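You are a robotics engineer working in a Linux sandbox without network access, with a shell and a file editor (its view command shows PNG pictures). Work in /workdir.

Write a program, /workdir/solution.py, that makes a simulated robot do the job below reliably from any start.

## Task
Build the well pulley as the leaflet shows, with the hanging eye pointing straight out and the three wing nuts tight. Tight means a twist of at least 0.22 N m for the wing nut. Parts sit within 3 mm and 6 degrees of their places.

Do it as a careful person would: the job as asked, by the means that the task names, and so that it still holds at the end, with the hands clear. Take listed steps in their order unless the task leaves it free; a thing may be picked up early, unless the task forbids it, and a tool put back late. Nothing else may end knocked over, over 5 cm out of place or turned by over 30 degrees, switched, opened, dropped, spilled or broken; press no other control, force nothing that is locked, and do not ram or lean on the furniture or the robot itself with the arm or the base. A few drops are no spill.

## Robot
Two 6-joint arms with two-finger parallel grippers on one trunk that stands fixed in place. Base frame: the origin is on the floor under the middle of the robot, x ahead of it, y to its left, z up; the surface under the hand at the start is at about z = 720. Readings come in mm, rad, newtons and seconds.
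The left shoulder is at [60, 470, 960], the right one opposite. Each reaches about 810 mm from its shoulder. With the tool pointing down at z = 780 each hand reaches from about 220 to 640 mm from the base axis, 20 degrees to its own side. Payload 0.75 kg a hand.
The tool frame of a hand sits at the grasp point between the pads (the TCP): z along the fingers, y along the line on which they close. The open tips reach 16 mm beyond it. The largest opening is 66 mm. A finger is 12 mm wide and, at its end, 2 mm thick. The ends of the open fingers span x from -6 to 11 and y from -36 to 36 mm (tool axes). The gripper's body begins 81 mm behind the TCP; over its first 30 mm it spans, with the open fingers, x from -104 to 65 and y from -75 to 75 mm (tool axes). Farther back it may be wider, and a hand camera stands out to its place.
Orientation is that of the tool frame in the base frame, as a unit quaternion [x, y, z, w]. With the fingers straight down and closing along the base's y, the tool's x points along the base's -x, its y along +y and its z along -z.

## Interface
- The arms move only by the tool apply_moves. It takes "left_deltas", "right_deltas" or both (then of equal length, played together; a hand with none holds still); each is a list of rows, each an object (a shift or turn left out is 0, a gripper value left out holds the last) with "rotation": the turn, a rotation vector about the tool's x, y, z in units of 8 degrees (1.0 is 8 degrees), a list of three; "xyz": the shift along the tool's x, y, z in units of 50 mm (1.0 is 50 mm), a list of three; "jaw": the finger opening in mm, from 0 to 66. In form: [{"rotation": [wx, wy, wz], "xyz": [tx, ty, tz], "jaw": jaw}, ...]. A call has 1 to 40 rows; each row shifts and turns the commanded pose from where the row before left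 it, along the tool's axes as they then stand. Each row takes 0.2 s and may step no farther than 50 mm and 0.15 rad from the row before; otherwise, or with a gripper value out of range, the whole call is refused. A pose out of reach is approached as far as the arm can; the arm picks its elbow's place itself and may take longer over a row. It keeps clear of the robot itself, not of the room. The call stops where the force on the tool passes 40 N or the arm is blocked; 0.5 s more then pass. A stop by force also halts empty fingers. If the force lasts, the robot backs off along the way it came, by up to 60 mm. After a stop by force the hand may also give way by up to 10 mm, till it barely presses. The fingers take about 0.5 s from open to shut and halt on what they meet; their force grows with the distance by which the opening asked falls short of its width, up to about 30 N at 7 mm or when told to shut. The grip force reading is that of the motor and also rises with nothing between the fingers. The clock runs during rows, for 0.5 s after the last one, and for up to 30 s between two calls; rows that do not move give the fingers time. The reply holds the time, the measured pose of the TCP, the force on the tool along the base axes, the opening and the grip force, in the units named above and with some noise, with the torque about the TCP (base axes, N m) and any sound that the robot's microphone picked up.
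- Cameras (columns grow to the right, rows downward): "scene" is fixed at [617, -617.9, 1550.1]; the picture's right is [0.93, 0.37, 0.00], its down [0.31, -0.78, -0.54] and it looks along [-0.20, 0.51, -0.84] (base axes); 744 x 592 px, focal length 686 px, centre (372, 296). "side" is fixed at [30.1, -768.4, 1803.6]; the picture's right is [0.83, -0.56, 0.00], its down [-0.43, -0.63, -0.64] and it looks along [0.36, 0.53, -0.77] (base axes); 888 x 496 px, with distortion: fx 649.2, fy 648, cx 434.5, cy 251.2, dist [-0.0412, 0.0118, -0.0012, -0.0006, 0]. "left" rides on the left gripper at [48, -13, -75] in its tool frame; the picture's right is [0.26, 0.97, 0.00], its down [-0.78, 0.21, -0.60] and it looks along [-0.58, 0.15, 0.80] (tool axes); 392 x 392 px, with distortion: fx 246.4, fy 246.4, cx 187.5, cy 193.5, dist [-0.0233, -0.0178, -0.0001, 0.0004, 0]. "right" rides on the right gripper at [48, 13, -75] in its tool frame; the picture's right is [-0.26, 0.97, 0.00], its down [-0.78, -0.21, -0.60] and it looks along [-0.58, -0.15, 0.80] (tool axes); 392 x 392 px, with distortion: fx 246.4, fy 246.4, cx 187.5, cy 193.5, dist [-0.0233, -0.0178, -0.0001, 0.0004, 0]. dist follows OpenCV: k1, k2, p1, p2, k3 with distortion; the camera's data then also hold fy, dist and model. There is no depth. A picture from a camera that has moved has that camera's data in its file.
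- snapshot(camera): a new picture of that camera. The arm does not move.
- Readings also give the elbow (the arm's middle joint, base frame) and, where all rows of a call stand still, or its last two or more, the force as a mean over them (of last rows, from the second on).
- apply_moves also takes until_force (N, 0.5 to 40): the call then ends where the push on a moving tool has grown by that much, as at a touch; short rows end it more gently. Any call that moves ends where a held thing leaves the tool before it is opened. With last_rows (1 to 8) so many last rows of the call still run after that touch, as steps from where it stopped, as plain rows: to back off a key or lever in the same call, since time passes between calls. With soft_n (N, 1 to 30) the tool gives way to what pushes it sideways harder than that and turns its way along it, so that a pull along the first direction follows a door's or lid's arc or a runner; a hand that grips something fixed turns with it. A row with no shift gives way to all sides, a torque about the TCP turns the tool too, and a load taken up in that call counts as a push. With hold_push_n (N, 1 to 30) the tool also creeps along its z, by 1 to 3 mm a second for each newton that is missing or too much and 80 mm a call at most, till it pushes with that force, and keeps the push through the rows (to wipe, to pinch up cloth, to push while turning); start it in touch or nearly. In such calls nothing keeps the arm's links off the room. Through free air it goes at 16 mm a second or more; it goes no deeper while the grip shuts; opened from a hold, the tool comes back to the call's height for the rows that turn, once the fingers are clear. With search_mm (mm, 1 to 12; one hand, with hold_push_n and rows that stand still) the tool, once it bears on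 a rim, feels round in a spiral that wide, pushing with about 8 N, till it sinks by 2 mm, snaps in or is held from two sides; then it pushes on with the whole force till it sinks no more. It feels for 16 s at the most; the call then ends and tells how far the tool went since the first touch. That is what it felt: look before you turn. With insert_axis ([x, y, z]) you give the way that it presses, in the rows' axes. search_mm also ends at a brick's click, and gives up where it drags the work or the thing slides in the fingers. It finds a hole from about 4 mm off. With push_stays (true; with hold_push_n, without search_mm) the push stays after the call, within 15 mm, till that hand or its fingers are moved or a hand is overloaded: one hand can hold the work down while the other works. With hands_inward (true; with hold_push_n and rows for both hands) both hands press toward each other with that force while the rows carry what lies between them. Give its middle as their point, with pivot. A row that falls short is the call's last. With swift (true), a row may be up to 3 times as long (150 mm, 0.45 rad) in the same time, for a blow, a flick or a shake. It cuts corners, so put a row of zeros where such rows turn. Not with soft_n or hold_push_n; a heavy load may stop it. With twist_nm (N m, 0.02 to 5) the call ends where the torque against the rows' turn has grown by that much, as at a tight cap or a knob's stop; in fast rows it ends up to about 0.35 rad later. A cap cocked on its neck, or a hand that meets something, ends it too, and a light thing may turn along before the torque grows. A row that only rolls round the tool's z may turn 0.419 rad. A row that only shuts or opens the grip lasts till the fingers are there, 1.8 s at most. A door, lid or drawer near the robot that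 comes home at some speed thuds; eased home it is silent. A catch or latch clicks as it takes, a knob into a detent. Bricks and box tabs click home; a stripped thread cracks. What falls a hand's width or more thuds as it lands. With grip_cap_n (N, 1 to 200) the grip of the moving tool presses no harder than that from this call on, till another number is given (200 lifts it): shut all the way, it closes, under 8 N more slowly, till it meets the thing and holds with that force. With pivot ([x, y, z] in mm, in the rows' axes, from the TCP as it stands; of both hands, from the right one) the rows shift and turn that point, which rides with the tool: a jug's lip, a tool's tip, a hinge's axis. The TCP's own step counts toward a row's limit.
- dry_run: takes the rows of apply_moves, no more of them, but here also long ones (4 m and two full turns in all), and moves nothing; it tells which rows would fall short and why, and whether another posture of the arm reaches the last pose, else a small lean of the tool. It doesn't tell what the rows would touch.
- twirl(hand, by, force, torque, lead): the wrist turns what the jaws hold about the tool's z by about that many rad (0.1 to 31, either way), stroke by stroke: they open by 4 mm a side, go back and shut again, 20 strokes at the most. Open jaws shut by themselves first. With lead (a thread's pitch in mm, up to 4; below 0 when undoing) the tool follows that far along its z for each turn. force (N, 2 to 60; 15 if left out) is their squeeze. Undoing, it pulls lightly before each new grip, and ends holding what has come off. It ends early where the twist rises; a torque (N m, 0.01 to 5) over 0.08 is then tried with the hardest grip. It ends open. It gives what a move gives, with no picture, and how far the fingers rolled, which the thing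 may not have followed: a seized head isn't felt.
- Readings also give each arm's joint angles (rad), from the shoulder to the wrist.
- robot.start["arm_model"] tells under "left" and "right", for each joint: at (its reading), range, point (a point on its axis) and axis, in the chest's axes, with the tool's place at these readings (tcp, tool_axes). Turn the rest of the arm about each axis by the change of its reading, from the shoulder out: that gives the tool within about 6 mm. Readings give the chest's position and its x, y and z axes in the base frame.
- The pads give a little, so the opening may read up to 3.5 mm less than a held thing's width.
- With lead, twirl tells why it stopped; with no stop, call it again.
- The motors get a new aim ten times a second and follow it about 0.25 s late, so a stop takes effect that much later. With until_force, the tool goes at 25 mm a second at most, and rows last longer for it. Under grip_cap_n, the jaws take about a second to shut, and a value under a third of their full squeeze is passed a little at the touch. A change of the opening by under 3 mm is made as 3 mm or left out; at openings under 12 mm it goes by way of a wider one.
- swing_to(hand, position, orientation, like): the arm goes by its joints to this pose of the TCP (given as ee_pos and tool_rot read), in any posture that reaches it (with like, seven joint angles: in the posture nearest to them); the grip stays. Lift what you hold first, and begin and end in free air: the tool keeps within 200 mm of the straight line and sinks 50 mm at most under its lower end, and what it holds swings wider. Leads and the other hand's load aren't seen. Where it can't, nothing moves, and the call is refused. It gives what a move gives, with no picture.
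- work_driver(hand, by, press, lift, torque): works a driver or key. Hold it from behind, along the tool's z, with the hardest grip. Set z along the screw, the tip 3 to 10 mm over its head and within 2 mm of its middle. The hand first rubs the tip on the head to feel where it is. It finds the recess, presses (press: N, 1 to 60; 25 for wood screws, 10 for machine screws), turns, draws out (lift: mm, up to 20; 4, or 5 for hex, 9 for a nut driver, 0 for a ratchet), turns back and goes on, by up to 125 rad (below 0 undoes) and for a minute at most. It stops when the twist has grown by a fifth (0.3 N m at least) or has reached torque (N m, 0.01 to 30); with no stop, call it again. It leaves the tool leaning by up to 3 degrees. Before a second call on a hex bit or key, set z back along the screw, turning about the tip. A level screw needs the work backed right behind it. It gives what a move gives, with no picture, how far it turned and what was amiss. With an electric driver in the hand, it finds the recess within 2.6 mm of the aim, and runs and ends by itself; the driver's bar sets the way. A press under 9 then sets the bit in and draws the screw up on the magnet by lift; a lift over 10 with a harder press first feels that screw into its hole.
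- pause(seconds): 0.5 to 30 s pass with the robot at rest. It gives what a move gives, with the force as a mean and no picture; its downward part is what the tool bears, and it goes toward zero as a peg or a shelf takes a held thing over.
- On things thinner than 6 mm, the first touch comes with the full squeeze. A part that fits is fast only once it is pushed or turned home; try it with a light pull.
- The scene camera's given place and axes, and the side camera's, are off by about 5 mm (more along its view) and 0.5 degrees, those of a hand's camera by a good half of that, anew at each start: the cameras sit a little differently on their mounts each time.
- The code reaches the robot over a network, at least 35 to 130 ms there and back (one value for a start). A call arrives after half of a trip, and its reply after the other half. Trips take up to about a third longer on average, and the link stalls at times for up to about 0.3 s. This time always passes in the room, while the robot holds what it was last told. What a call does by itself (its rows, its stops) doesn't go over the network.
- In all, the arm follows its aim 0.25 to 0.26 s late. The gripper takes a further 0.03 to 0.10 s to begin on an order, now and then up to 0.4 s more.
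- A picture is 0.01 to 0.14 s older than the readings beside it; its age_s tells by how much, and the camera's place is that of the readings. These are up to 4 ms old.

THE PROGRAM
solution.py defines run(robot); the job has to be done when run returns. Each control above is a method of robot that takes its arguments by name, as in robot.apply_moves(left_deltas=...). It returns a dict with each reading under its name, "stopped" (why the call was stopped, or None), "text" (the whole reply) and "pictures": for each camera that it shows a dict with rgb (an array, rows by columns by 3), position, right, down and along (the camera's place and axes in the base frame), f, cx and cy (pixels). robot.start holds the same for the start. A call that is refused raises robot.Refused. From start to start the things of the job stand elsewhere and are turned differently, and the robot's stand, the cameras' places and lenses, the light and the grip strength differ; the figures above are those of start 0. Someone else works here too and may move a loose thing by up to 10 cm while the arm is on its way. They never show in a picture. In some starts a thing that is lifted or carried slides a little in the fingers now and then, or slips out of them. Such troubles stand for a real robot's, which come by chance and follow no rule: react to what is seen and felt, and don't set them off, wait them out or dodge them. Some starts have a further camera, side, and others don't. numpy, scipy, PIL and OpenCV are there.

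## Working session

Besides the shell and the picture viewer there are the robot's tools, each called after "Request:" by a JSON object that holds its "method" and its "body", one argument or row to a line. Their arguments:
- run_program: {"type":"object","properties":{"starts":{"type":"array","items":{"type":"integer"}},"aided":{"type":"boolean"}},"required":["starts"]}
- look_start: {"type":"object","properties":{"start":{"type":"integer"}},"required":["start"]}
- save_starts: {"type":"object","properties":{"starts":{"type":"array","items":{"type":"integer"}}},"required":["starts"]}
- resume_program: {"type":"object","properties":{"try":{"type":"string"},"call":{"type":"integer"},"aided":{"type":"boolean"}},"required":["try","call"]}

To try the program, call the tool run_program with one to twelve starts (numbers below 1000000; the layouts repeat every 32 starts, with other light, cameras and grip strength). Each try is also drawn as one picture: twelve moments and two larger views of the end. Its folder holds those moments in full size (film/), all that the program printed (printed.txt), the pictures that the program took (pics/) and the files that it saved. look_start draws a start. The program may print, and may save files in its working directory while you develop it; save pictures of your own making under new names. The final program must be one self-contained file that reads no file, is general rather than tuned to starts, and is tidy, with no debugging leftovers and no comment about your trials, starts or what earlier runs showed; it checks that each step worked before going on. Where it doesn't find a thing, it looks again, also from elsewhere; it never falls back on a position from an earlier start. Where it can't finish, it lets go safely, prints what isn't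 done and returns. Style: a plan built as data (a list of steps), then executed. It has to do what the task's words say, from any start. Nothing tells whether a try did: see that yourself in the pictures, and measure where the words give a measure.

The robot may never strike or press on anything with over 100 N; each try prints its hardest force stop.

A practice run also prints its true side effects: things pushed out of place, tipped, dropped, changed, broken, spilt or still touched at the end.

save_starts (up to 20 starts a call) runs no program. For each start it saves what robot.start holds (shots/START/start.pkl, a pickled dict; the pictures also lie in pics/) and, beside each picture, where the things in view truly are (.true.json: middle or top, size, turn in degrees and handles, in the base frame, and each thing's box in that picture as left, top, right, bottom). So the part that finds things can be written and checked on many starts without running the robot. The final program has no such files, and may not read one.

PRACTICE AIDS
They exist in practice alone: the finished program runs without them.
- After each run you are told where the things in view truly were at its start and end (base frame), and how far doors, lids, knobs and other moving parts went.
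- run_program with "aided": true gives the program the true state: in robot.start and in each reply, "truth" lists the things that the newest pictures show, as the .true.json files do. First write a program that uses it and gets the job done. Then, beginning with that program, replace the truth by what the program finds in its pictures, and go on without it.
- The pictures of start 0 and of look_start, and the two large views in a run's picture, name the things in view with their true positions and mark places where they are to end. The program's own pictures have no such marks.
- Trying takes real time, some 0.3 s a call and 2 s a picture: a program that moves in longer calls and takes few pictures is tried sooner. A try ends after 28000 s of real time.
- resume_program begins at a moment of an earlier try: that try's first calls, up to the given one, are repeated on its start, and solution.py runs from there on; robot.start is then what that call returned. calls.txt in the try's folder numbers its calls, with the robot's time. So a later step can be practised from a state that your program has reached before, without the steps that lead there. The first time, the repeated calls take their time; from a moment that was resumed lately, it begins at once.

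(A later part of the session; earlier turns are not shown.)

```bash
cd /workdir; cat src/p8_handling.py; cat dev/harness.py; cat dev/mk.sh; cat exp/full.py; cat exp/two.py
```

```text
# ------------------------------------------------------------------------------------------------------ handling

SLIDE = vec(3, 0.3, 3, 0.03, 0.25, 0.05)     # how far a held thing may have slid in the fingers
SHOVE = vec(1, 1, 0, 0, 0, 0.014)            # a small push of a thing over the table
ASTRAY = vec(2, 2, 2, 0.1, 0.1, 0.1)         # the doubt about a thing that has yet to be looked for


class Handler(Scout):
    """Takes things and sets them down."""

    def lower(self, hand, goal, point, step=2.0, slack=(0.25, 1.0, 0.8 * DEG)):
        """Lowers a point of the tool to its place at goal, till it is there, bears on something or goes astray.

        Returns how far above its place the point has stayed.
        """
        def height():
            return (hand.tool.out(point) - goal.out(point))[2]

        def stray():
            return vec(norm((hand.tool.out(point) - goal.out(point))[:2]), norm(rotvec(goal.R @ hand.tool.R.T)))

        forces, push, allowed = [], 0.0, stray() + (5, 6 * DEG)
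        for _ in range(80):
            before = height()
            if before < 0.6 or np.any(stray() > allowed):
                break
            wanted = min(step, before) + push
            self.follow(hand, [hand.correction(goal.shifted(Z * (before - wanted)), point, slack)], free=False)
            moved = before - height()
            if moved > 0.4 * min(step, before):
                forces.append(hand.force[2])
                if not push:
                    hand.learn(hand.sent, moved)
                push = 0.5 * push if moved < step else 0.0
            elif push > 12 or (push > 1 and hand.force[2] > max(np.median(forces or [4]), 2) + 4):
                break
            else:
                push += 1.6
        return height()

    def reach_for(self, hand, thing, tool, opening, depth, sink=0.0):
        """Brings the open fingers from above to a pose that tool() gives anew after each picture of a thing.

        Depth is how far the thing stands up between the fingers; they may sink a little more to meet the ground.
        """
        def above(height):
            goal = tool()
            return goal.shifted(unit(Z - goal.R[:, 1] * goal.R[2, 1]) * height)

        def watch():
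            watched = thing.holder or thing
            if self.refit([self.view(hand)], watched, np.outer((0, 2, 5), SHOVE)) < watched.least_support + 0.03:
                self.shunned.append(tool())
                raise Trouble(f"the {thing.kind} is not where it was seen")

        self.travel(hand, above(max(depth, 10) + 22), opening)
        watch()
        self.straight(hand, above(depth + 5), 8)
        watch()
        self.settle(hand, above(depth + 4), PAD, (0.8, 2), 3)
        if self.lower(hand, above(0), PAD, 3.0) > 3:
            self.shunned.append(tool())
            raise Trouble(f"the fingers met something on their way to the {thing.kind}")
        self.settle(hand, above(0), PAD, (0.9, 1.2), 3, free=False)
        if sink:
            self.lower(hand, above(-sink), PAD, 1.5)
        if hand.force[2] > 3:
            self.relax(hand)
        self.look(hand)

    def jostle(self, point):
        """Allows for the board at a point to have slid under the fingers, with what lies on it."""
        def over(board, place):
            return board.shape.distance(board.pose.into(vec(*place[:2], TABLE + 4)[None]))[0] < 15

        for board in (self.parts_board, self.wheel_board):
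            if over(board, point):
                self.tracker.doubt(board, 1.5 * SHOVE, [thing for thing in self.tracker.known() if thing.kind in LOOKS
                                                        and thing.holder is None and over(board, thing.pose.p)])

    def take(self, thing, plan, lift=45):
        hand, grip = plan.hand, plan.grip
        thing.pose = thing.origin = thing.pose @ plan.like

        def tool():
            return (thing.pose @ grip.tool).shifted(Z * plan.rise)

        depth = thing.pose.out(thing.shape.corners)[:, 2].max() - tool().out(Z * 16)[2]
        self.reach_for(hand, thing, tool, grip.openings[1], depth, min(plan.rise, 1.2))
        self.set_jaw(hand, 0)
        self.jostle(thing.pose.p)
        if abs(hand.width + 1 - grip.width) > 3.5:
            self.shunned.append(tool())
            width = hand.width
            self.set_jaw(hand, grip.openings[1])
            raise Trouble(f"the fingers shut to {width} mm on the {thing.kind}")
        held = hand.tool.inv() @ thing.pose
        middle = held.out(grip.tool.out(PAD))
        held = held.turned(swing(held.R @ grip.tool.R[:, 1], Y), middle).shifted(-Y * middle[1])
        self.tracker.put(thing, held, (0.7, 0.4, 0.7, 0.015, 0.04, 0.015), hand)
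        hand.gripped = hand.width
        hand.unsettle()
        self.rise(hand, lift)
        self.check_hold(hand, thing)

    def still_holds(self, hand):
        return hand.width > max(hand.gripped - 5, 2)

    def check_hold(self, hand, thing):
        """Looks at a held thing, which may have slid in the fingers or out of them."""
        if not self.still_holds(hand):
            raise Trouble(f"the {thing.kind} has slipped out of the fingers")
        self.tracker.doubt(thing, (0.3, 0.05, 0.3, 0.003, 0.015, 0.003))
        if thing is not self.base:
            self.tracker.doubt(self.base, 0.4 * SHOVE)
        view = self.view(hand)
        if self.refit([view], thing, np.outer((0, 1, 2.5), SLIDE), 0.8) < thing.least_support + 0.03:
            raise Trouble(f"the {thing.kind} has turned in the fingers")
        return view

    def held_grip(self, hand, thing):
        return Grip(thing.pose.inv(), hand.gripped + 1)

    def let_go(self, hand, thing):
        self.tracker.put(thing, self.where(thing), (1.5, 1.5, 1, 0.02, 0.02, 0.03))
        self.set_jaw(hand, min(hand.gripped + 1 + SPARE, 66))
        self.jostle(thing.pose.p)
        hand.unsettle()

    def set_down(self, hand, thing, goals, lift=40):
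        leave = plan_leaving(hand, self.room(), self.held_grip(hand, thing), goals)
        if leave is None:
            raise Trouble(f"the hand finds no place for the {thing.kind} as it holds it")

        def tool(height):
            return goals.poses[leave.index].shifted(Z * height) @ thing.pose.inv()

        self.travel(hand, tool(lift))
        self.check_hold(hand, thing)
        self.straight(hand, tool(8), 6)
        self.settle(hand, tool(7), thing.pose.out(thing.shape.centre), (2, 2), 2)
        self.lower(hand, tool(-2), thing.pose.out(thing.shape.centre))
        self.relax(hand)
        self.let_go(hand, thing)
        self.rise(hand, 45)

    def nudge(self, thing):
        """Moves a thing that no grip can take toward free and level ground. The fingertips push it, or drag it by its top."""
        room, points, centre = self.room(thing), thing.pose.out(thing.shape.cloud), thing.pose.out(thing.shape.centre)
        about = np.array([way * r for way in SPINS.R[:, 0] for r in (0.5 * thing.shape.radius, thing.shape.radius + 10)])
        hand, top = self.nearer_hand(centre), points[np.argmax(points[:, 2] - 0.5 * norm((points - centre)[:, :2], axis=1))]
        strokes = [(np.inf, hand.tool, Z)]
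        for way in SPINS.R[:, 0]:
            blocked = -min(room.gap(thing.shape, thing.pose.shifted(way * far + Z * 2), 0) for far in (8, 16, 24))
            cost = 2 * blocked + np.abs(room.height(centre + 25 * way + about) - points[:, 2].min()).mean() / 2
            starts = [(cost + 4, top, 25 * way - 2 * Z)]
            for aside in (0, -5, 5, -9, 9):
                line = centre + aside * cross(Z, way)
                met = points[np.abs((points - line) @ cross(Z, way)) < 5]
                behind = line - way * (((line - met) @ way).max(initial=0) + 9)
                behind[2] = room.height(behind + np.outer(range(-6, 44, 3), way)).max() + 1.5
                if behind[2] < met[:, 2].max(initial=0) - 2:
                    starts.append((cost + abs(aside) / 6, behind, 36 * way))
            for R in OUTLOOKS[np.abs(OUTLOOKS[:, :, 1] @ way) < 0.3] if blocked < 2 else ():
                strokes += [(price, Pose(start - R @ TIP, R), shift) for price, start, shift in starts]
        costs, tools, shifts = zip(*strokes)
        costs = vec(*costs) + 2 * room.misgivings(stack(tools)) + np.max(
            [room.rough_costs(hand, stack(tools).shifted(np.array(shifts) * share), Grip(None, 4 - SPARE), 0) for share in (0, 1)], 0)
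        reach = cheapest(costs, lambda index: (max(room.crowding(tools[index].shifted(shifts[index] * share + Z * 2), [4])
                                                   for share in (0, 0.5, 1)), 0), patience=200)
        if reach:
            touch, shift = thing.pose.inv() @ tools[reach.index], shifts[reach.index]
            self.shunned.append(tools[reach.index])
            self.reach_for(hand, thing, lambda: thing.pose @ touch, 4, 3 + top[2] - tools[reach.index].out(TIP)[2], 1.0)
            if shift[2] < 0:
                self.lower(hand, hand.tool.shifted(-Z * 5), PAD, 1.5)
            self.straight(hand, hand.tool.shifted(shift), 4, free=False)
            self.jostle(centre)
            self.tracker.put(thing, thing.pose.shifted(20 * unit(shift * (1, 1, 0))), ASTRAY)
            self.rise(hand, 45)

    def nearer_hand(self, point):
        return min(self.hands.values(), key=lambda hand: norm(point - hand.shoulder))

    def plan(self, thing, goals, limit=12.0):
        return plan_transfer(self.hands.values(), self.room(thing), thing.kind, thing.pose, goals, limit)

    def spots_for(self, thing):
        """Some free places on the boards, on the mat unless the thing is as dark, and on the table in front of the mat."""
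        grounds = [self.mat] * (not thing.dark) + [self.parts_board, self.wheel_board]
        grounds = [(ground.shape.solids[0].max(0), ground.pose) for ground in grounds]
        grounds.append(((115, 40, 0), self.mat.pose @ flat((0, -130, 0))))
        spots = free_spots(self.room(thing), grounds, max(thing.shape.radius, 24))
        if thing is not self.base and len(spots):
            spots = spots[self.base.shape.distance(self.base.pose.into(spots)) > 55]
        return spots[::1 + len(spots) // 45]

    def put_away(self, hand, thing):
        """Sets a held thing down on a free place, or else where it came from."""
        tilts = {0: 0, 88: 1.5, 117: 2} if thing.kind == "nut" else {0: 0, 90: 0} if thing.shape.radius < 30 else {0: 0}
        back = Goals(thing.origin @ likes(thing.kind), np.zeros(len(likes(thing.kind).p)), 6)
        for goals in (goals_at(self.spots_for(thing), thing.kind, tilts), back):
            if plan_leaving(hand, self.room(), self.held_grip(hand, thing), goals):
                return self.set_down(hand, thing, goals)
        place = thing.origin.out(thing.shape.centre) - self.where(thing).out(thing.shape.centre)
        goal = hand.tool.shifted(place)
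        self.travel(hand, goal.shifted(Z * 45))
        self.lower(hand, goal, PAD, 3.0)
        self.let_go(hand, thing)

    def recover(self):
        """Brings both hands into free air, empty."""
        for hand in self.hands.values():
            thing = self.held(hand)
            if thing and not self.still_holds(hand):
                self.lose(thing)
            if not self.held(hand) and hand.grip_force > 5:
                self.set_jaw(hand, min(hand.width + SPARE, 66))
            if hand.tool.p[2] < TABLE + 100 and self.held(hand) is not self.base:
                self.rise(hand, max(TABLE + 110 - hand.tool.p[2], 30))
            if self.held(hand):
                self.put_away(hand, thing)

    def give_up_holds(self):
        """Lowers what the hands still hold on to whatever is under it, and lets it go."""
        for hand in self.hands.values():
            thing = self.held(hand)
            if thing:
                with suppress(Trouble):
                    self.lower(hand, hand.tool.shifted(Z * (TABLE - hand.tool.p[2])), PAD, 4.0)
                self.let_go(hand, thing)
                self.rise(hand, 45)
# development harness: imported by the throw-away solution.py
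import pickle,os,time,sys,io
import core
from core import *
np.set_printoptions(precision=1,suppress=True,linewidth=200)
KIND={'rubber work mat':('mat',2),'small parts board':('parts board',12),'wheel board':('wheel board',9),'studded strap':('studded strap',28),'drilled strap':('drilled strap',2),'nylon washer':('washer',2),'brass bush':('bush',13),'spacer sleeve':('sleeve',18),'pulley wheel':('wheel',13),'hanging eye':('eye',0),'wing nut':('nut',10),'leaflet':('leaflet',0)}
class Spy:
    """counts calls and logs replies"""
    def __init__(s,robot,n=0):
        s.r=robot;s.start=robot.start;s.Refused=robot.Refused;s.n=n;s.log=[]
    def __getattr__(s,k):
        f=getattr(s.r,k)
        def g(**kw):
            r=f(**kw);s.n+=1
            s.log.append((s.n,k,kw,{a:b for a,b in r.items() if a not in('pictures','text')}))
            if any(w in r['text'] for w in('heard','sound','microphone')) and LOG: log('   SOUND',s.n,r['text'][-120:].replace('\n',' '))
            if 'truth' in r: s.truth=r['truth']
            return r
        return g
class P(pickle.Pickler):
    def persistent_id(s,o):
        for k,v in SHAPES.items():
            if o is v: return k
        if isinstance(o,Spy): return '@robot'
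class U(pickle.Unpickler):
    robot=None
    def persistent_load(s,k): return s.robot if k=='@robot' else SHAPES[k]
def save(rig,name,*extra):
    with open(f'cp_{name}.pkl','wb') as f: P(f).dump((rig.robot.n,rig,extra))
    print('checkpoint',name,'call',rig.robot.n)
def load(path,robot=None):
    u=U(open(path,'rb'));u.robot=Spy(robot) if robot else None
    n,rig,extra=u.load()
    if robot: rig.robot.n=n
    return (rig,*extra)
def truth_things(robot):
    seen={}
    return [t for t in robot.start['truth'] if t['name'] in KIND]
def from_truth(robot,cls=None):
    robot=Spy(robot);T=truth_things(robot)
    rig=(cls or Rig)(robot,[KIND[t['name']][0] for t in T])
    for th,t in zip(rig.tracker.things,T):
        if t['tilt']>1: continue
        p=vec(*t['centre']);p[2]=t['foot_top_z'][0] if t['tilt']==0 else p[2]-KIND[t['name']][1]
        if th.kind=='leaflet': p=p-rot(Z*t['yaw']*DEG)@Y*96.5
        rig.tracker.put(th,flat(p,t['yaw']*DEG),(1,1,.1,.001,.001,.01) if t['tilt']==0 else (1,1,1,.02,.02,.02))
    return rig
def kind(rig,k): return [t for t in rig.tracker.things if t.kind==k]
def overlay(v,pairs,z=2,roi=None,mask=False):
    im=cv2.resize(v.rgb,None,fx=z,fy=z,interpolation=cv2.INTER_CUBIC)
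    if mask: im[cv2.resize(v.free,im.shape[1::-1],interpolation=0)==0,2]=120
    for i,(sh,p) in enumerate(pairs):
        e=edges_in(v,sh,p,[x for j,x in enumerate(pairs) if j!=i])
        for x,y in np.rint((e.pixels+.5)*z-.5).astype(int):
            if x>=0 and y>=0: im[y:y+1,x:x+2]=(0,255,0)
    if roi is not None:
        c,h=roi;u=np.clip(np.rint(v.pixels(np.array(c,float))*z).astype(int),h,np.array(im.shape[1::-1])-h);im=im[u[1]-h:u[1]+h,u[0]-h:u[0]+h]
    return im
def tile(ims,n,f='/workdir/tmp/a.png'):
    h=max(i.shape[0] for i in ims);w=max(i.shape[1] for i in ims)
    W=np.zeros((h*((len(ims)+n-1)//n),w*n,3),np.uint8)
    for i,im in enumerate(ims): W[i//n*h:i//n*h+im.shape[0],i%n*w:i%n*w+im.shape[1]]=im
    cv2.imwrite(f,W[...,::-1])
SHOTS=[]
def shot(rig,hand,things=None,fit=True):
    v=rig.look(hand,things) if fit else rig.view(hand)
    pairs=[(t.kind,rig.where(t)) for t in rig.tracker.known()]
    v._ridges=None;del v.colour
    SHOTS.append((v,pairs,hand.tool))
    return v
def dump(rig):
    pickle.dump((SHOTS,rig.robot.log),open('shots.pkl','wb'))
def tr(rig,name): return [(t['centre'],t['yaw'],t['tilt']) for t in rig.robot.truth if name in t['name']]
def joint_move(rig,hand,goal,**kw):
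    q=hand.solve(goal);assert hand.reaches(q),q
    n=np.abs((q-hand.q)*vec(550,550,400,200,200,150)).max()/28
    rig.follow(hand,[hand.q+(q-hand.q)*s for s in eased(n)],**kw)

import copy,builtins,traceback
LOG=None
def log(*a):
    LOG.write(' '.join(str(x) for x in a).replace('np.float64','')+'\n');LOG.flush()
def near_truth(rig,thing):
    T=[t for t in getattr(rig.robot,'truth',None) or [] if KIND.get(t['name'],[0])[0]==thing.kind]
    if not T or thing.pose is None: return ''
    c=rig.where(thing).out(thing.shape.centre);t=min(T,key=lambda t:norm(vec(*t['centre'])-c))
    return 'TRUE%s y%.0f t%s'%(np.array(t['centre']).astype(int),t['yaw'],t['tilt'])
def desc(rig,t):
    if t.pose is None: return t.kind+' None'
    p=rig.where(t);return '%s %s y%.0f t%.0f s%.2f %s'%(t.kind,p.out(t.shape.centre).round().astype(int),p.yaw/DEG,p.tilt/DEG,t.support,near_truth(rig,t))
def rel(rig,t,seat):
    p=rig.base.pose.inv()@rig.where(t);return '%s y%.0f t%.1f s%.2f'%(p.p-X*seat.along,p.yaw/DEG,p.tilt/DEG,t.support)
class Dev(Builder):
    def L(s,*a): log('[%d|%d]'%(s.robot.n,len(SHOTS)),*a)
    def view(s,hand):
        v=Builder.view(s,hand);w=copy.copy(v);w._ridges=w.colour=w.rgb=w.free=w.gain=w._lit=None
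        SHOTS.append([w,[(t.kind,s.where(t)) for t in s.tracker.known()],hand.tool,s.robot.n]);s.last_view=v;return v
    def reshot(s,hand):
        SHOTS[-1][0].pose=s.last_view.pose;SHOTS[-1][1:3]=[(t.kind,s.where(t)) for t in s.tracker.known()],hand.tool
    def look(s,hand,things=None):
        v=Builder.look(s,hand,things);s.reshot(hand);return v
    def refit(s,views,thing,*a):
        r=Builder.refit(s,views,thing,*a)
        if views and views[-1] is s.last_view: s.tracker.aim(s.last_view);s.reshot(s.hands[s.last_view.name])
        if r<.45 and thing.holder is None: s.L('  refit',thing.kind,'s%.2f'%r)
        return r
    def check_hold(s,hand,thing):
        p=thing.pose
        try: return Builder.check_hold(s,hand,thing)
        finally:
            if thing.holder is hand:
                c=thing.shape.centre;d=norm(p.out(c)-thing.pose.out(c));a=between(p.axis,thing.pose.axis)/DEG
                if d>1.5 or a>4 or thing.support<.55: s.L('  hold moved %.1f mm %.0f deg s%.2f w%.1f'%(d,a,thing.support,hand.width))
    def survey(s):
        Builder.survey(s)
        for t in s.tracker.things[4:]: s.L('  ',desc(s,t))
    def inspect(s,thing):
        r=Builder.inspect(s,thing);s.L(' inspect',desc(s,thing));return r
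    def look_over(s,*a):
        s.L(' look_over');return Builder.look_over(s,*a)
    def raster(s,n):
        s.L(' raster',n);return Builder.raster(s,n)
    def plan(s,thing,goals,limit=12.):
        t0=time.process_time();p=Builder.plan(s,thing,goals,limit)
        s.L(' plan',len(goals.costs),'%.1fs'%(time.process_time()-t0),p and '%s cost %.2f w%d tilt %.0f rise %.1f'%(p.hand.name,p.cost,p.grip.width,between((thing.pose@p.like@p.grip.tool).axis,-Z)/DEG,p.rise));return p
    def take(s,thing,plan,*a):
        Builder.take(s,thing,plan,*a);s.L(' took w%.1f'%plan.hand.width,desc(s,thing))
    def let_go(s,hand,thing):
        s.L(' let go',desc(s,thing),'F%.0f handtilt %.0f'%(hand.force[2],between(hand.tool.axis,-Z)/DEG));Builder.let_go(s,hand,thing)
    def put_on(s,hand,thing,seat):
        s.putting=thing,seat
        try: Builder.put_on(s,hand,thing,seat)
        finally: s.putting=None
    putting=None
    def lower(s,hand,*a):
        r=Builder.lower(s,hand,*a)
        if s.putting: s.L('  lowered left %.1f F%.0f'%(r,hand.force[2]),rel(s,*s.putting))
        elif r>1.5: s.L('  lowered left %.1f F%.0f'%(r,hand.force[2]))
        return r
    def measure(s,seat,hand=None):
        r=Builder.measure(s,seat,hand);t=s.seated[seat];s.L(' measure',bool(hand),rel(s,t,seat),near_truth(s,t));s.reshot(hand or s.right);return r
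    def press_home(s,seat): s.L(' PRESS');Builder.press_home(s,seat)
    def roll(s,hand,to,jaw,*a,**k):
        r=Builder.roll(s,hand,to,jaw,*a,**k)
        if jaw==SPANNER or not r: s.rolled='q5 %.2f T%.2f w%.1f %s'%(hand.q[5],-hand.torque@hand.tool.axis,hand.width,s.reply['stopped'] or '')
        if not r: s.L('  roll',jaw,s.rolled)
        return r
    rolled=''
    def watch_nut(s,hand,seat,*a):
        try: Builder.watch_nut(s,hand,seat,*a)
        finally: t=s.seated[seat];s.L('  nut',rel(s,t,seat),near_truth(s,t),s.rolled[:22],'base y%.0f'%(s.base.pose.yaw/DEG));s.rolled=''
    twists={}
    def wrench(s,hand,seat,press):
        n=len(s.robot.log)
        try:
            t=Builder.wrench(s,hand,seat,press);s.twists.setdefault(seat,[]).append(round(float(t),2));return t
        finally:
            h=hand.name;R=[r for _,k,_,r in s.robot.log[n:] if k=='apply_moves' and r[h+'_finger_force']>5]
            s.L('  wrench tilt %.0f'%(between(hand.tool.axis,-Z)/DEG),' '.join('%.0f/%.2f/%.0f/%.0f'%(r[h+'_joint angles'][-1]/DEG,-vec(*r[h+'_wrist_torque'])@hand.read(r).axis,r[h+'_ft_force'][2],r[h+'_grip_width']) for r in R))
    def rearrange(s,thing,seat,lying):
        s.L(' rearrange',lying);return Builder.rearrange(s,thing,seat,lying)
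    def shake(s,hand):
        Builder.shake(s,hand);s.L(' shake w%.1f'%hand.width,[t['foot_top_z'] for t in getattr(s.robot,'truth',[]) if t['name']=='drilled strap'])
    def bed_strap(s):
        try: Builder.bed_strap(s)
        finally: t=s.seated[TOP_STRAP];s.L(' bedded',t.pose.out(np.outer((-PITCH,PITCH),X))[:,2],near_truth(s,t),[t['foot_top_z'] for t in getattr(s.robot,'truth',[]) if t['name']=='drilled strap'])
    def nudge(s,thing):
        s.L(' NUDGE');Builder.nudge(s,thing);s.L(' nudged',desc(s,thing))
    def recover(s):
        s.L(' recover');Builder.recover(s)
def dev_run(robot,plan=None,cls=None,rig=None):
    """the program's own run, with a logging builder"""
    global LOG
    LOG=open('log.txt','w');spy=rig.robot if rig else Spy(robot);made=[];troubles=[]
    def make(r):
        made.append(rig or (cls or Dev)(r));return made[0]
    def say(t):
        made[0].L(('TROUBLE'+t if t[0]==' ' else t),'t%.0f cpu%.0f'%(made[0].reply.get('time',0),time.process_time()))
        if sys.exc_info()[0] not in (None,Trouble): log(traceback.format_exc());troubles.append(traceback.format_exc()[-300:])
        if t[0]==' ': troubles.append('%d:%s'%(spy.n,t.strip()[:70]))
        if t[:3]=='Not': troubles.append(t[:60])
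    core.Builder,core.print=make,say
    if plan: core.PLAN=plan
    try: core.run(spy)
    except Exception:
        log(traceback.format_exc());troubles.append(traceback.format_exc()[-500:])
    finally:
        dump(made[0]);print('calls',spy.n,'cpu %.0f'%time.process_time(),troubles[:12],{s.along:t for s,t in made[0].twists.items()})
def truth_now(rig,*names):
    return [(t['name'].split()[-1],t['centre'],t['yaw'],t['tilt']) for t in rig.robot.truth if any(n in t['name'] for n in names)]
#!/bin/bash
# mk.sh experiment.py : builds a throw-away solution.py that imports the core from a build folder
cd /workdir
B=tmp/b$(date +%s); mkdir -p $B
cat src/p*.py > $B/core.py; cp dev/harness.py $B/
cp $B/core.py tmp/core.py
( echo "import sys; sys.path.insert(0,'/workdir/$B')"; echo "from harness import *"; cat $1 ) > solution.py
python3 -c "import ast;ast.parse(open('solution.py').read())" && python3 solution.py
def run(robot): dev_run(robot)
import harness
def run(robot):
    harness.LOG=open('log.txt','w');spy=Spy(robot);rig=Dev(spy)
    base=flat((440,-40,815),-95*DEG)
    def holder(end,lean,along=82):
        R=hand_axes(base.yaw+np.pi*(end>0),lean*DEG)@rot(Z*np.pi)
        return Pose(base.out(vec(end*along,0,41))-R@PAD,R)
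    def move(h,t,jaw=None):
        q=h.solve(t);n=np.abs((q-h.q)*vec(550,550,400,200,200,150)).max()/28
        rig.follow(h,[h.q+(q-h.q)*s for s in eased(n)],jaw)
    for end,helper,hand in ((1,rig.right,rig.left),(-1,rig.left,rig.right)):
        rig.park(hand);rig.park(helper)
        for lean in (50,):
            move(helper,holder(end,lean),47)
            for along in (-end*75,-end*30,0):
                def tool(yaw):
                    R=hand_axes(base.yaw+np.pi*(end<0)+yaw*DEG);return Pose(base.out(vec(along,0,51.3))-R@PAD,R)
                try:
                    move(hand,tool(180),27)
                except Trouble as t: print('move',along,t)
                spy.snapshot(camera='scene');rig.view(helper);rig.view(hand)
                for sign in (1,-1):
                    rows=[{'rotation':[0,0,sign*15/8]}]*12
                    r=spy.dry_run(**{hand.name+'_deltas':rows})
                    print(hand.name,lean,along,sign,'q5 %.0f'%(hand.q[5]/DEG),r['text'][:500].replace('\n',' '))
            rows=[{'xyz':(hand.tool.R.T@base.R[:,0]*end*5/50).tolist()}]*14
            r=spy.dry_run(**{hand.name+'_deltas':rows});print('closer',r['text'][:700].replace('\n',' '))
            move(hand,tool(180).shifted(-base.R[:,0]*end*90))
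    dump(rig)
```

```bash
cd /workdir; sed -n 1,140p src/p7_scout.py; cat dev/q48.py; cat dev/q49.py; cat dev/q46.py
```

```text
KINDS = ["mat", "parts board", "wheel board", "leaflet", "studded strap", "drilled strap", "wheel", "eye", "washer",
         "washer", "bush", "sleeve", "nut", "nut", "nut"]
HOMES = {"mat": KINDS[4:5], "wheel board": KINDS[5:7], "parts board": KINDS[7:]}
# Places from which the left hand surveys the table (the right one mirrors them): x, y, yaw and tilt in degrees.
RASTERS = [[(410, 430, -10, -5), (440, 290, 30, -5), (320, 270, -20, -5), (320, 110, 10, -5), (440, 120, -30, -5),
            (390, 150, -25, 22)],
           [(310, 430, 20, -5), (450, 380, -50, -10), (380, 250, 0, 10), (450, 190, 50, -10), (340, 40, -10, 5),
            (420, 60, 0, 22)]]
WORK_AREA = vec(250, -540), vec(690, 520)
LOW_LEVELS, HIGH_LEVELS = (1, 8, 16), (25, 35, 47)
LARGE = ("studded strap", "drilled strap", "wheel")
FLAT = vec(1.5, 1.5, 0.1, 0.1, 0.1, 1.5)     # how free a thing is in its shifts and turns while it rests
PLAIN = 0.12        # the merit from which a sighting counts


class Scout(Rig):
    """Moves the hands about the room and finds the things in it."""

    def __init__(self, robot):
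        super().__init__(robot, KINDS)
        self.mat, self.parts_board, self.wheel_board, self.leaflet, self.base = self.tracker.things[:5]
        self.shunned = []
        self.places = [Z * 0]     # where parts have been seen for sure
        self.refuted = []         # and where a closer look has shown none
        self.overviews = 0

    def all(self, kind):
        return [thing for thing in self.tracker.things if thing.kind == kind]

    def held(self, hand):
        return next((thing for thing in self.tracker.known() if thing.holder is hand), None)

    def with_parts(self, thing):
        return [thing] + [part for part in self.tracker.known() if part.holder is thing]

    def support(self, thing):
        """How much of the outline of a thing and the parts on it the last pictures bore out, as far as they showed it."""
        parts = self.with_parts(thing)
        return (1 + sum(part.shown * part.support for part in parts)) / (1 + sum(part.shown for part in parts))

    def refit(self, views, thing, doubts, good=0.45):
        """Fits pictures with ever more doubt about a thing till the fit is good, and keeps the best. Returns its support."""
        before, fits = self.tracker.state(), []
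        for doubt in doubts:
            self.tracker.restore(before)
            self.tracker.doubt(thing, doubt)
            self.tracker.update(views)
            fits.append((self.support(thing) - 0.04 * len(fits), self.tracker.state()))
            if self.support(thing) > good:
                break
        self.tracker.restore(max(fits, key=lambda fit: fit[0])[1])
        return self.support(thing)

    def others(self, but):
        """The known things, but for one and what it carries."""
        return [thing for thing in self.tracker.known() if but is None or but not in (thing, thing.holder)]

    def room(self, *without):
        """The known things. Beyond them to both sides, the table is taken to be cluttered."""
        pairs = [(thing.shape, self.where(thing)) for thing in self.tracker.known()
                 if not isinstance(thing.holder, Hand) and thing not in without]
        pairs.append((SHAPES["stand"], flat(Z * TABLE)))
        for side, board in ((1, self.wheel_board), (-1, self.parts_board)):
            if board.pose is not None:
                edge = max(side * board.pose.p[1] + 90, *(side * place[1] for place in self.places)) + 110
                pairs.append((SHAPES["clutter"], flat((board.pose.p[0] + 200, side * edge, TABLE), np.pi * (side < 0))))
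        return Room(pairs, self.shunned)

    # Moving about

    def go(self, hand, q, jaw=None):
        thing = self.held(hand)
        # At full reach the shoulder barely lifts the studded strap, so that is carried low and slowly.
        care = {"clearance": 4, "pace": 8} if thing is self.base else {}
        self.follow(hand, plan_way(hand, self.room(), q, thing and (thing.shape, thing.pose), **care), jaw)

    def park(self, hand):
        home = vec(0.25 if hand is self.right else -0.25, -0.25, 2.0, 0, 1.35, 0)
        if np.abs(hand.q - home).max() > 0.15:
            self.go(hand, home)

    def travel(self, hand, tool, jaw=None):
        """Takes a hand to a pose in free air or to a little short of it, with the other one out of the way."""
        self.park(self.left if hand is self.right else self.right)
        postures = (hand.solve(tool.shifted(-level(heading(tool.p - hand.shoulder)) * short)) for short in range(0, 13, 3))
        q = next(filter(hand.reaches, postures), None)
        try:
            if q is None:
                raise Trouble(f"the {hand.name} hand cannot reach {tool.p.round()}")
            self.go(hand, q, jaw)
        except Trouble:
            self.shunned.append(tool)
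            raise

    def rise(self, hand, height):
        """Lifts a hand straight up, and draws it in where the arm would come out straight."""
        goal = hand.tool.shifted(Z * height)
        for _ in range(12):
            if hand.reaches(hand.solve(goal)):
                break
            goal = goal.shifted(-Z * height / 20 - 2 * level(hand.q[0]))
        self.straight(hand, goal, 6)
        if hand.tool.p[2] < goal.p[2] - 8:
            self.straight(hand, goal, 6)

    # Finding

    def look_at(self, points, distance, but=None, hands=None):
        """Pictures of some points, each from another side; they also correct what is known of the other things."""
        views, sights = [], []
        for point in points:
            hand, tool, sight = plan_look(hands or self.hands.values(), self.room(but), point, distance, sights[-2:])
            if hand is not None:
                self.travel(hand, tool, None if self.held(hand) else 66)
                views.append(self.look(hand, self.others(but)))
                sights.append(sight)
        return views

    def look_over(self, centre, but=None):
        """Pictures of the table about a place, each time from other sides."""
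        middle, turn = vec(*centre[:2], TABLE + 10), 0.6 * self.overviews
        self.overviews += 1
        return self.look_at([middle + 100 * level(turn + angle * DEG) for angle in (-135, -45, 45, 135)] + [middle], 215, but)

    def raster(self, number):
        views = []
        for hand, side in ((self.left, 1), (self.right, -1)):
            for x, y, yaw, tilt in RASTERS[number % len(RASTERS)]:
                self.travel(hand, Pose(vec(x, side * y, 930), hand_axes(side * yaw * DEG, tilt * DEG)), 66)
                views.append(self.view(hand))
        return views

    def search(self, views, low, high, cell, but=None, on_top=False):
        """A search that passes over the known things; on_top, it also takes in what lies on the large parts."""
        grounds = [thing.pose.out(thing.shape.solids[0]) for thing in self.tracker.known() if thing.kind in GROUNDS]
        search = Search(views, low, high, cell, grounds=grounds, lit=but is not None and but.dark)
        for thing in self.others(but):
            if on_top and thing.kind in LARGE:
from rv import *
def series(r,st):
    d=rundir(r,st);S,L=shots(d);txt=open(d+'/log.txt').read().split('\n')
    n0=int([l for l in txt if 'see that the eye still' in l][0][1:].split('|')[0])
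    arm={h:Arm(start_of(d),h) for h in('left','right')}
    base=None;out={-1:[],0:[],1:[]};idle={-1:[],0:[],1:[]};last={};stroke=0;was=False
    for n,k,kw,x in L:
        T=x.get('truth',[]);b=[t for t in T if t['name'] in('studded strap',)]
        if b: base=b[0]
        if n<n0-3 or not b: continue
        ang={}
        for t in T:
            if t['name']=='wing nut':
                i=int(round((vec(*t['centre'])-base['centre'])@level(base['yaw']*DEG)/75));a=t['yaw']-base['yaw']
                if i in last: a=last[i]+wrap(a-last[i],360)
                last[i]=ang[i]=a;idle[i].append((n,a))
        for h in arm:
            if k=='apply_moves' and h+'_deltas' in kw:
                on=x[h+'_finger_force']>5 and x[h+'_grip_width']<20
                if on and not was: stroke+=1
                was=on
                i=int(round((vec(*x[h+'_ee_pos'])-base['centre'])@level(base['yaw']*DEG)/75))
                if on and i in ang: out[i].append((stroke,ang[i],-vec(*x[h+'_wrist_torque'])@arm[h].read(x).axis,x[h+'_ft_force'][2],n))
    return out,idle
if __name__=='__main__':
    ims=[];r=int(sys.argv[1])
    for st in map(int,sys.argv[2:]):
        out,idle=series(r,st)
        for i in (1,0,-1):
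            im=np.full((230,480,3),255,np.uint8);A=np.array(out[i]).reshape(-1,5)
            if len(A):
                end=A[:,1].min();f=lambda a,t:(int(460-(a-end)*2.5),int(200-t*230))
                for t in np.arange(0,.9,.1): cv2.line(im,(0,f(0,t)[1]),(480,f(0,t)[1]),(220,220,220) if abs(t-.5)>.01 and t else (130,130,130))
                for a in range(0,190,20): cv2.line(im,(f(end+a,0)[0],0),(f(end+a,0)[0],230),(220,220,220))
                for j,s in enumerate(np.unique(A[:,0])):
                    P=np.array([f(a,t) for _,a,t,F,n in A[A[:,0]==s]]);c=[(255,0,0),(0,150,0),(0,0,255),(200,0,200),(0,150,150),(0,0,0)][j%6]
                    cv2.polylines(im,[P],False,c);cv2.putText(im,'%d'%s,(10+25*j,30),0,.5,c)
            cv2.putText(im,'%d nut %d'%(st,i),(3,12),0,.4,(0,0,0));cv2.rectangle(im,(0,0),(479,229),(0,0,0));ims.append(im)
    tile(ims,3)
from rv import *
def total(r,st):
    d=rundir(r,st);S,L=shots(d)
    arm={h:Arm(start_of(d),h) for h in('left','right')}
    base=None;last={};first={};hist={};ends={}
    for n,k,kw,x in L:
        T=x.get('truth',[]);b=[t for t in T if t['name']=='studded strap']
        if b: base=b[0]
        if base is None: continue
        for t in T:
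            if t['name']=='wing nut':
                rel=rot(Z*base['yaw']*DEG).T@(vec(*t['centre'])-base['centre']);i=int(round(rel[0]/75))
                if abs(i)>1 or np.hypot(rel[0]-75*i,rel[1])>3 or rel[2]>33.6 or rel[2]<18: continue
                a=t['yaw']-base['yaw']
                if i in last: a=last[i]+wrap(a-last[i]+110,360)-110
                else: first[i]=(a,rel[2],n)
                last[i]=a;hist.setdefault(i,[]).append((n,a-first[i][0],rel[2]))
    return first,hist
if __name__=='__main__':
  for d in sorted(glob.glob('/workdir/runs/02[5678]_*')):
    r,st=int(d.split('/')[-1][:3]),int(d.split('start')[-1])
    try: first,hist=total(r,st)
    except Exception as e: print(d,e);continue
    print(r,st,*['| %d: y0 %4.0f z0 %.0f turn %6.0f abs %4.0f z %.0f'%(i,wrap(first[i][0],360),first[i][1],hist[i][-1][1],wrap(hist[i][-1][1]+first[i][0],360),hist[i][-1][2]) for i in (1,0,-1) if i in first])
from rv import *
st=start_of(rundir(28,171));rig=Builder(Fake(st))
def holder(base,end,lean,flip,along=82):
    inward=base.yaw+np.pi*(end>0)
    R=hand_axes(inward,lean*DEG)@rot(Z*np.pi*flip)
    return Pose(base.out(vec(end*along,0,41))-R@PAD,R)
def parts(tool,w): return [(BODY,tool)]+[(sh,tool.shifted(tool.R[:,1]*s*w/2)) for s,sh in FINGERS.items()]
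for base in (flat((440,-50,725),-95*DEG),flat((475,-30,725),-100*DEG),flat((410,-90,725),-108*DEG),flat((430,40,725),-105*DEG)):
  print('base',base.p)
  for end,helper,hand in ((1,rig.right,rig.left),(-1,rig.left,rig.right)):
    for lean in (30,40,50,60):
      for flip in (0,1):
        t=holder(base,end,lean,flip);q=helper.solve(t);room=Room(parts(t,47))
        low=t.out(BODY.corners)[:,2].min()
        out=[]
        for along in (0,-end*75):
            g=[]
            for yaw in range(0,360,30):
                place=base.out(vec(along,0,51.3))
                lean_=rot(cross(level(heading(place-hand.shoulder)),Z)*least_tilts(hand,place));R=lean_@hand_axes(base.yaw+np.pi*(end<0)+yaw*DEG);w=Pose(place-R@PAD,R)
                g.append(min(room.gap(sh,p,99) for sh,p in parts(w,30)))
            out.append(np.round(g).astype(int) if along==0 else round(min(g)))
            if along==0: tl=least_tilts(hand,place)/DEG
        print(helper.name,lean,flip,'strain %.1f'%helper.strain(t),(q/DEG).round(),'low %.0f'%low,'wtilt %.0f'%tl,*out)
```

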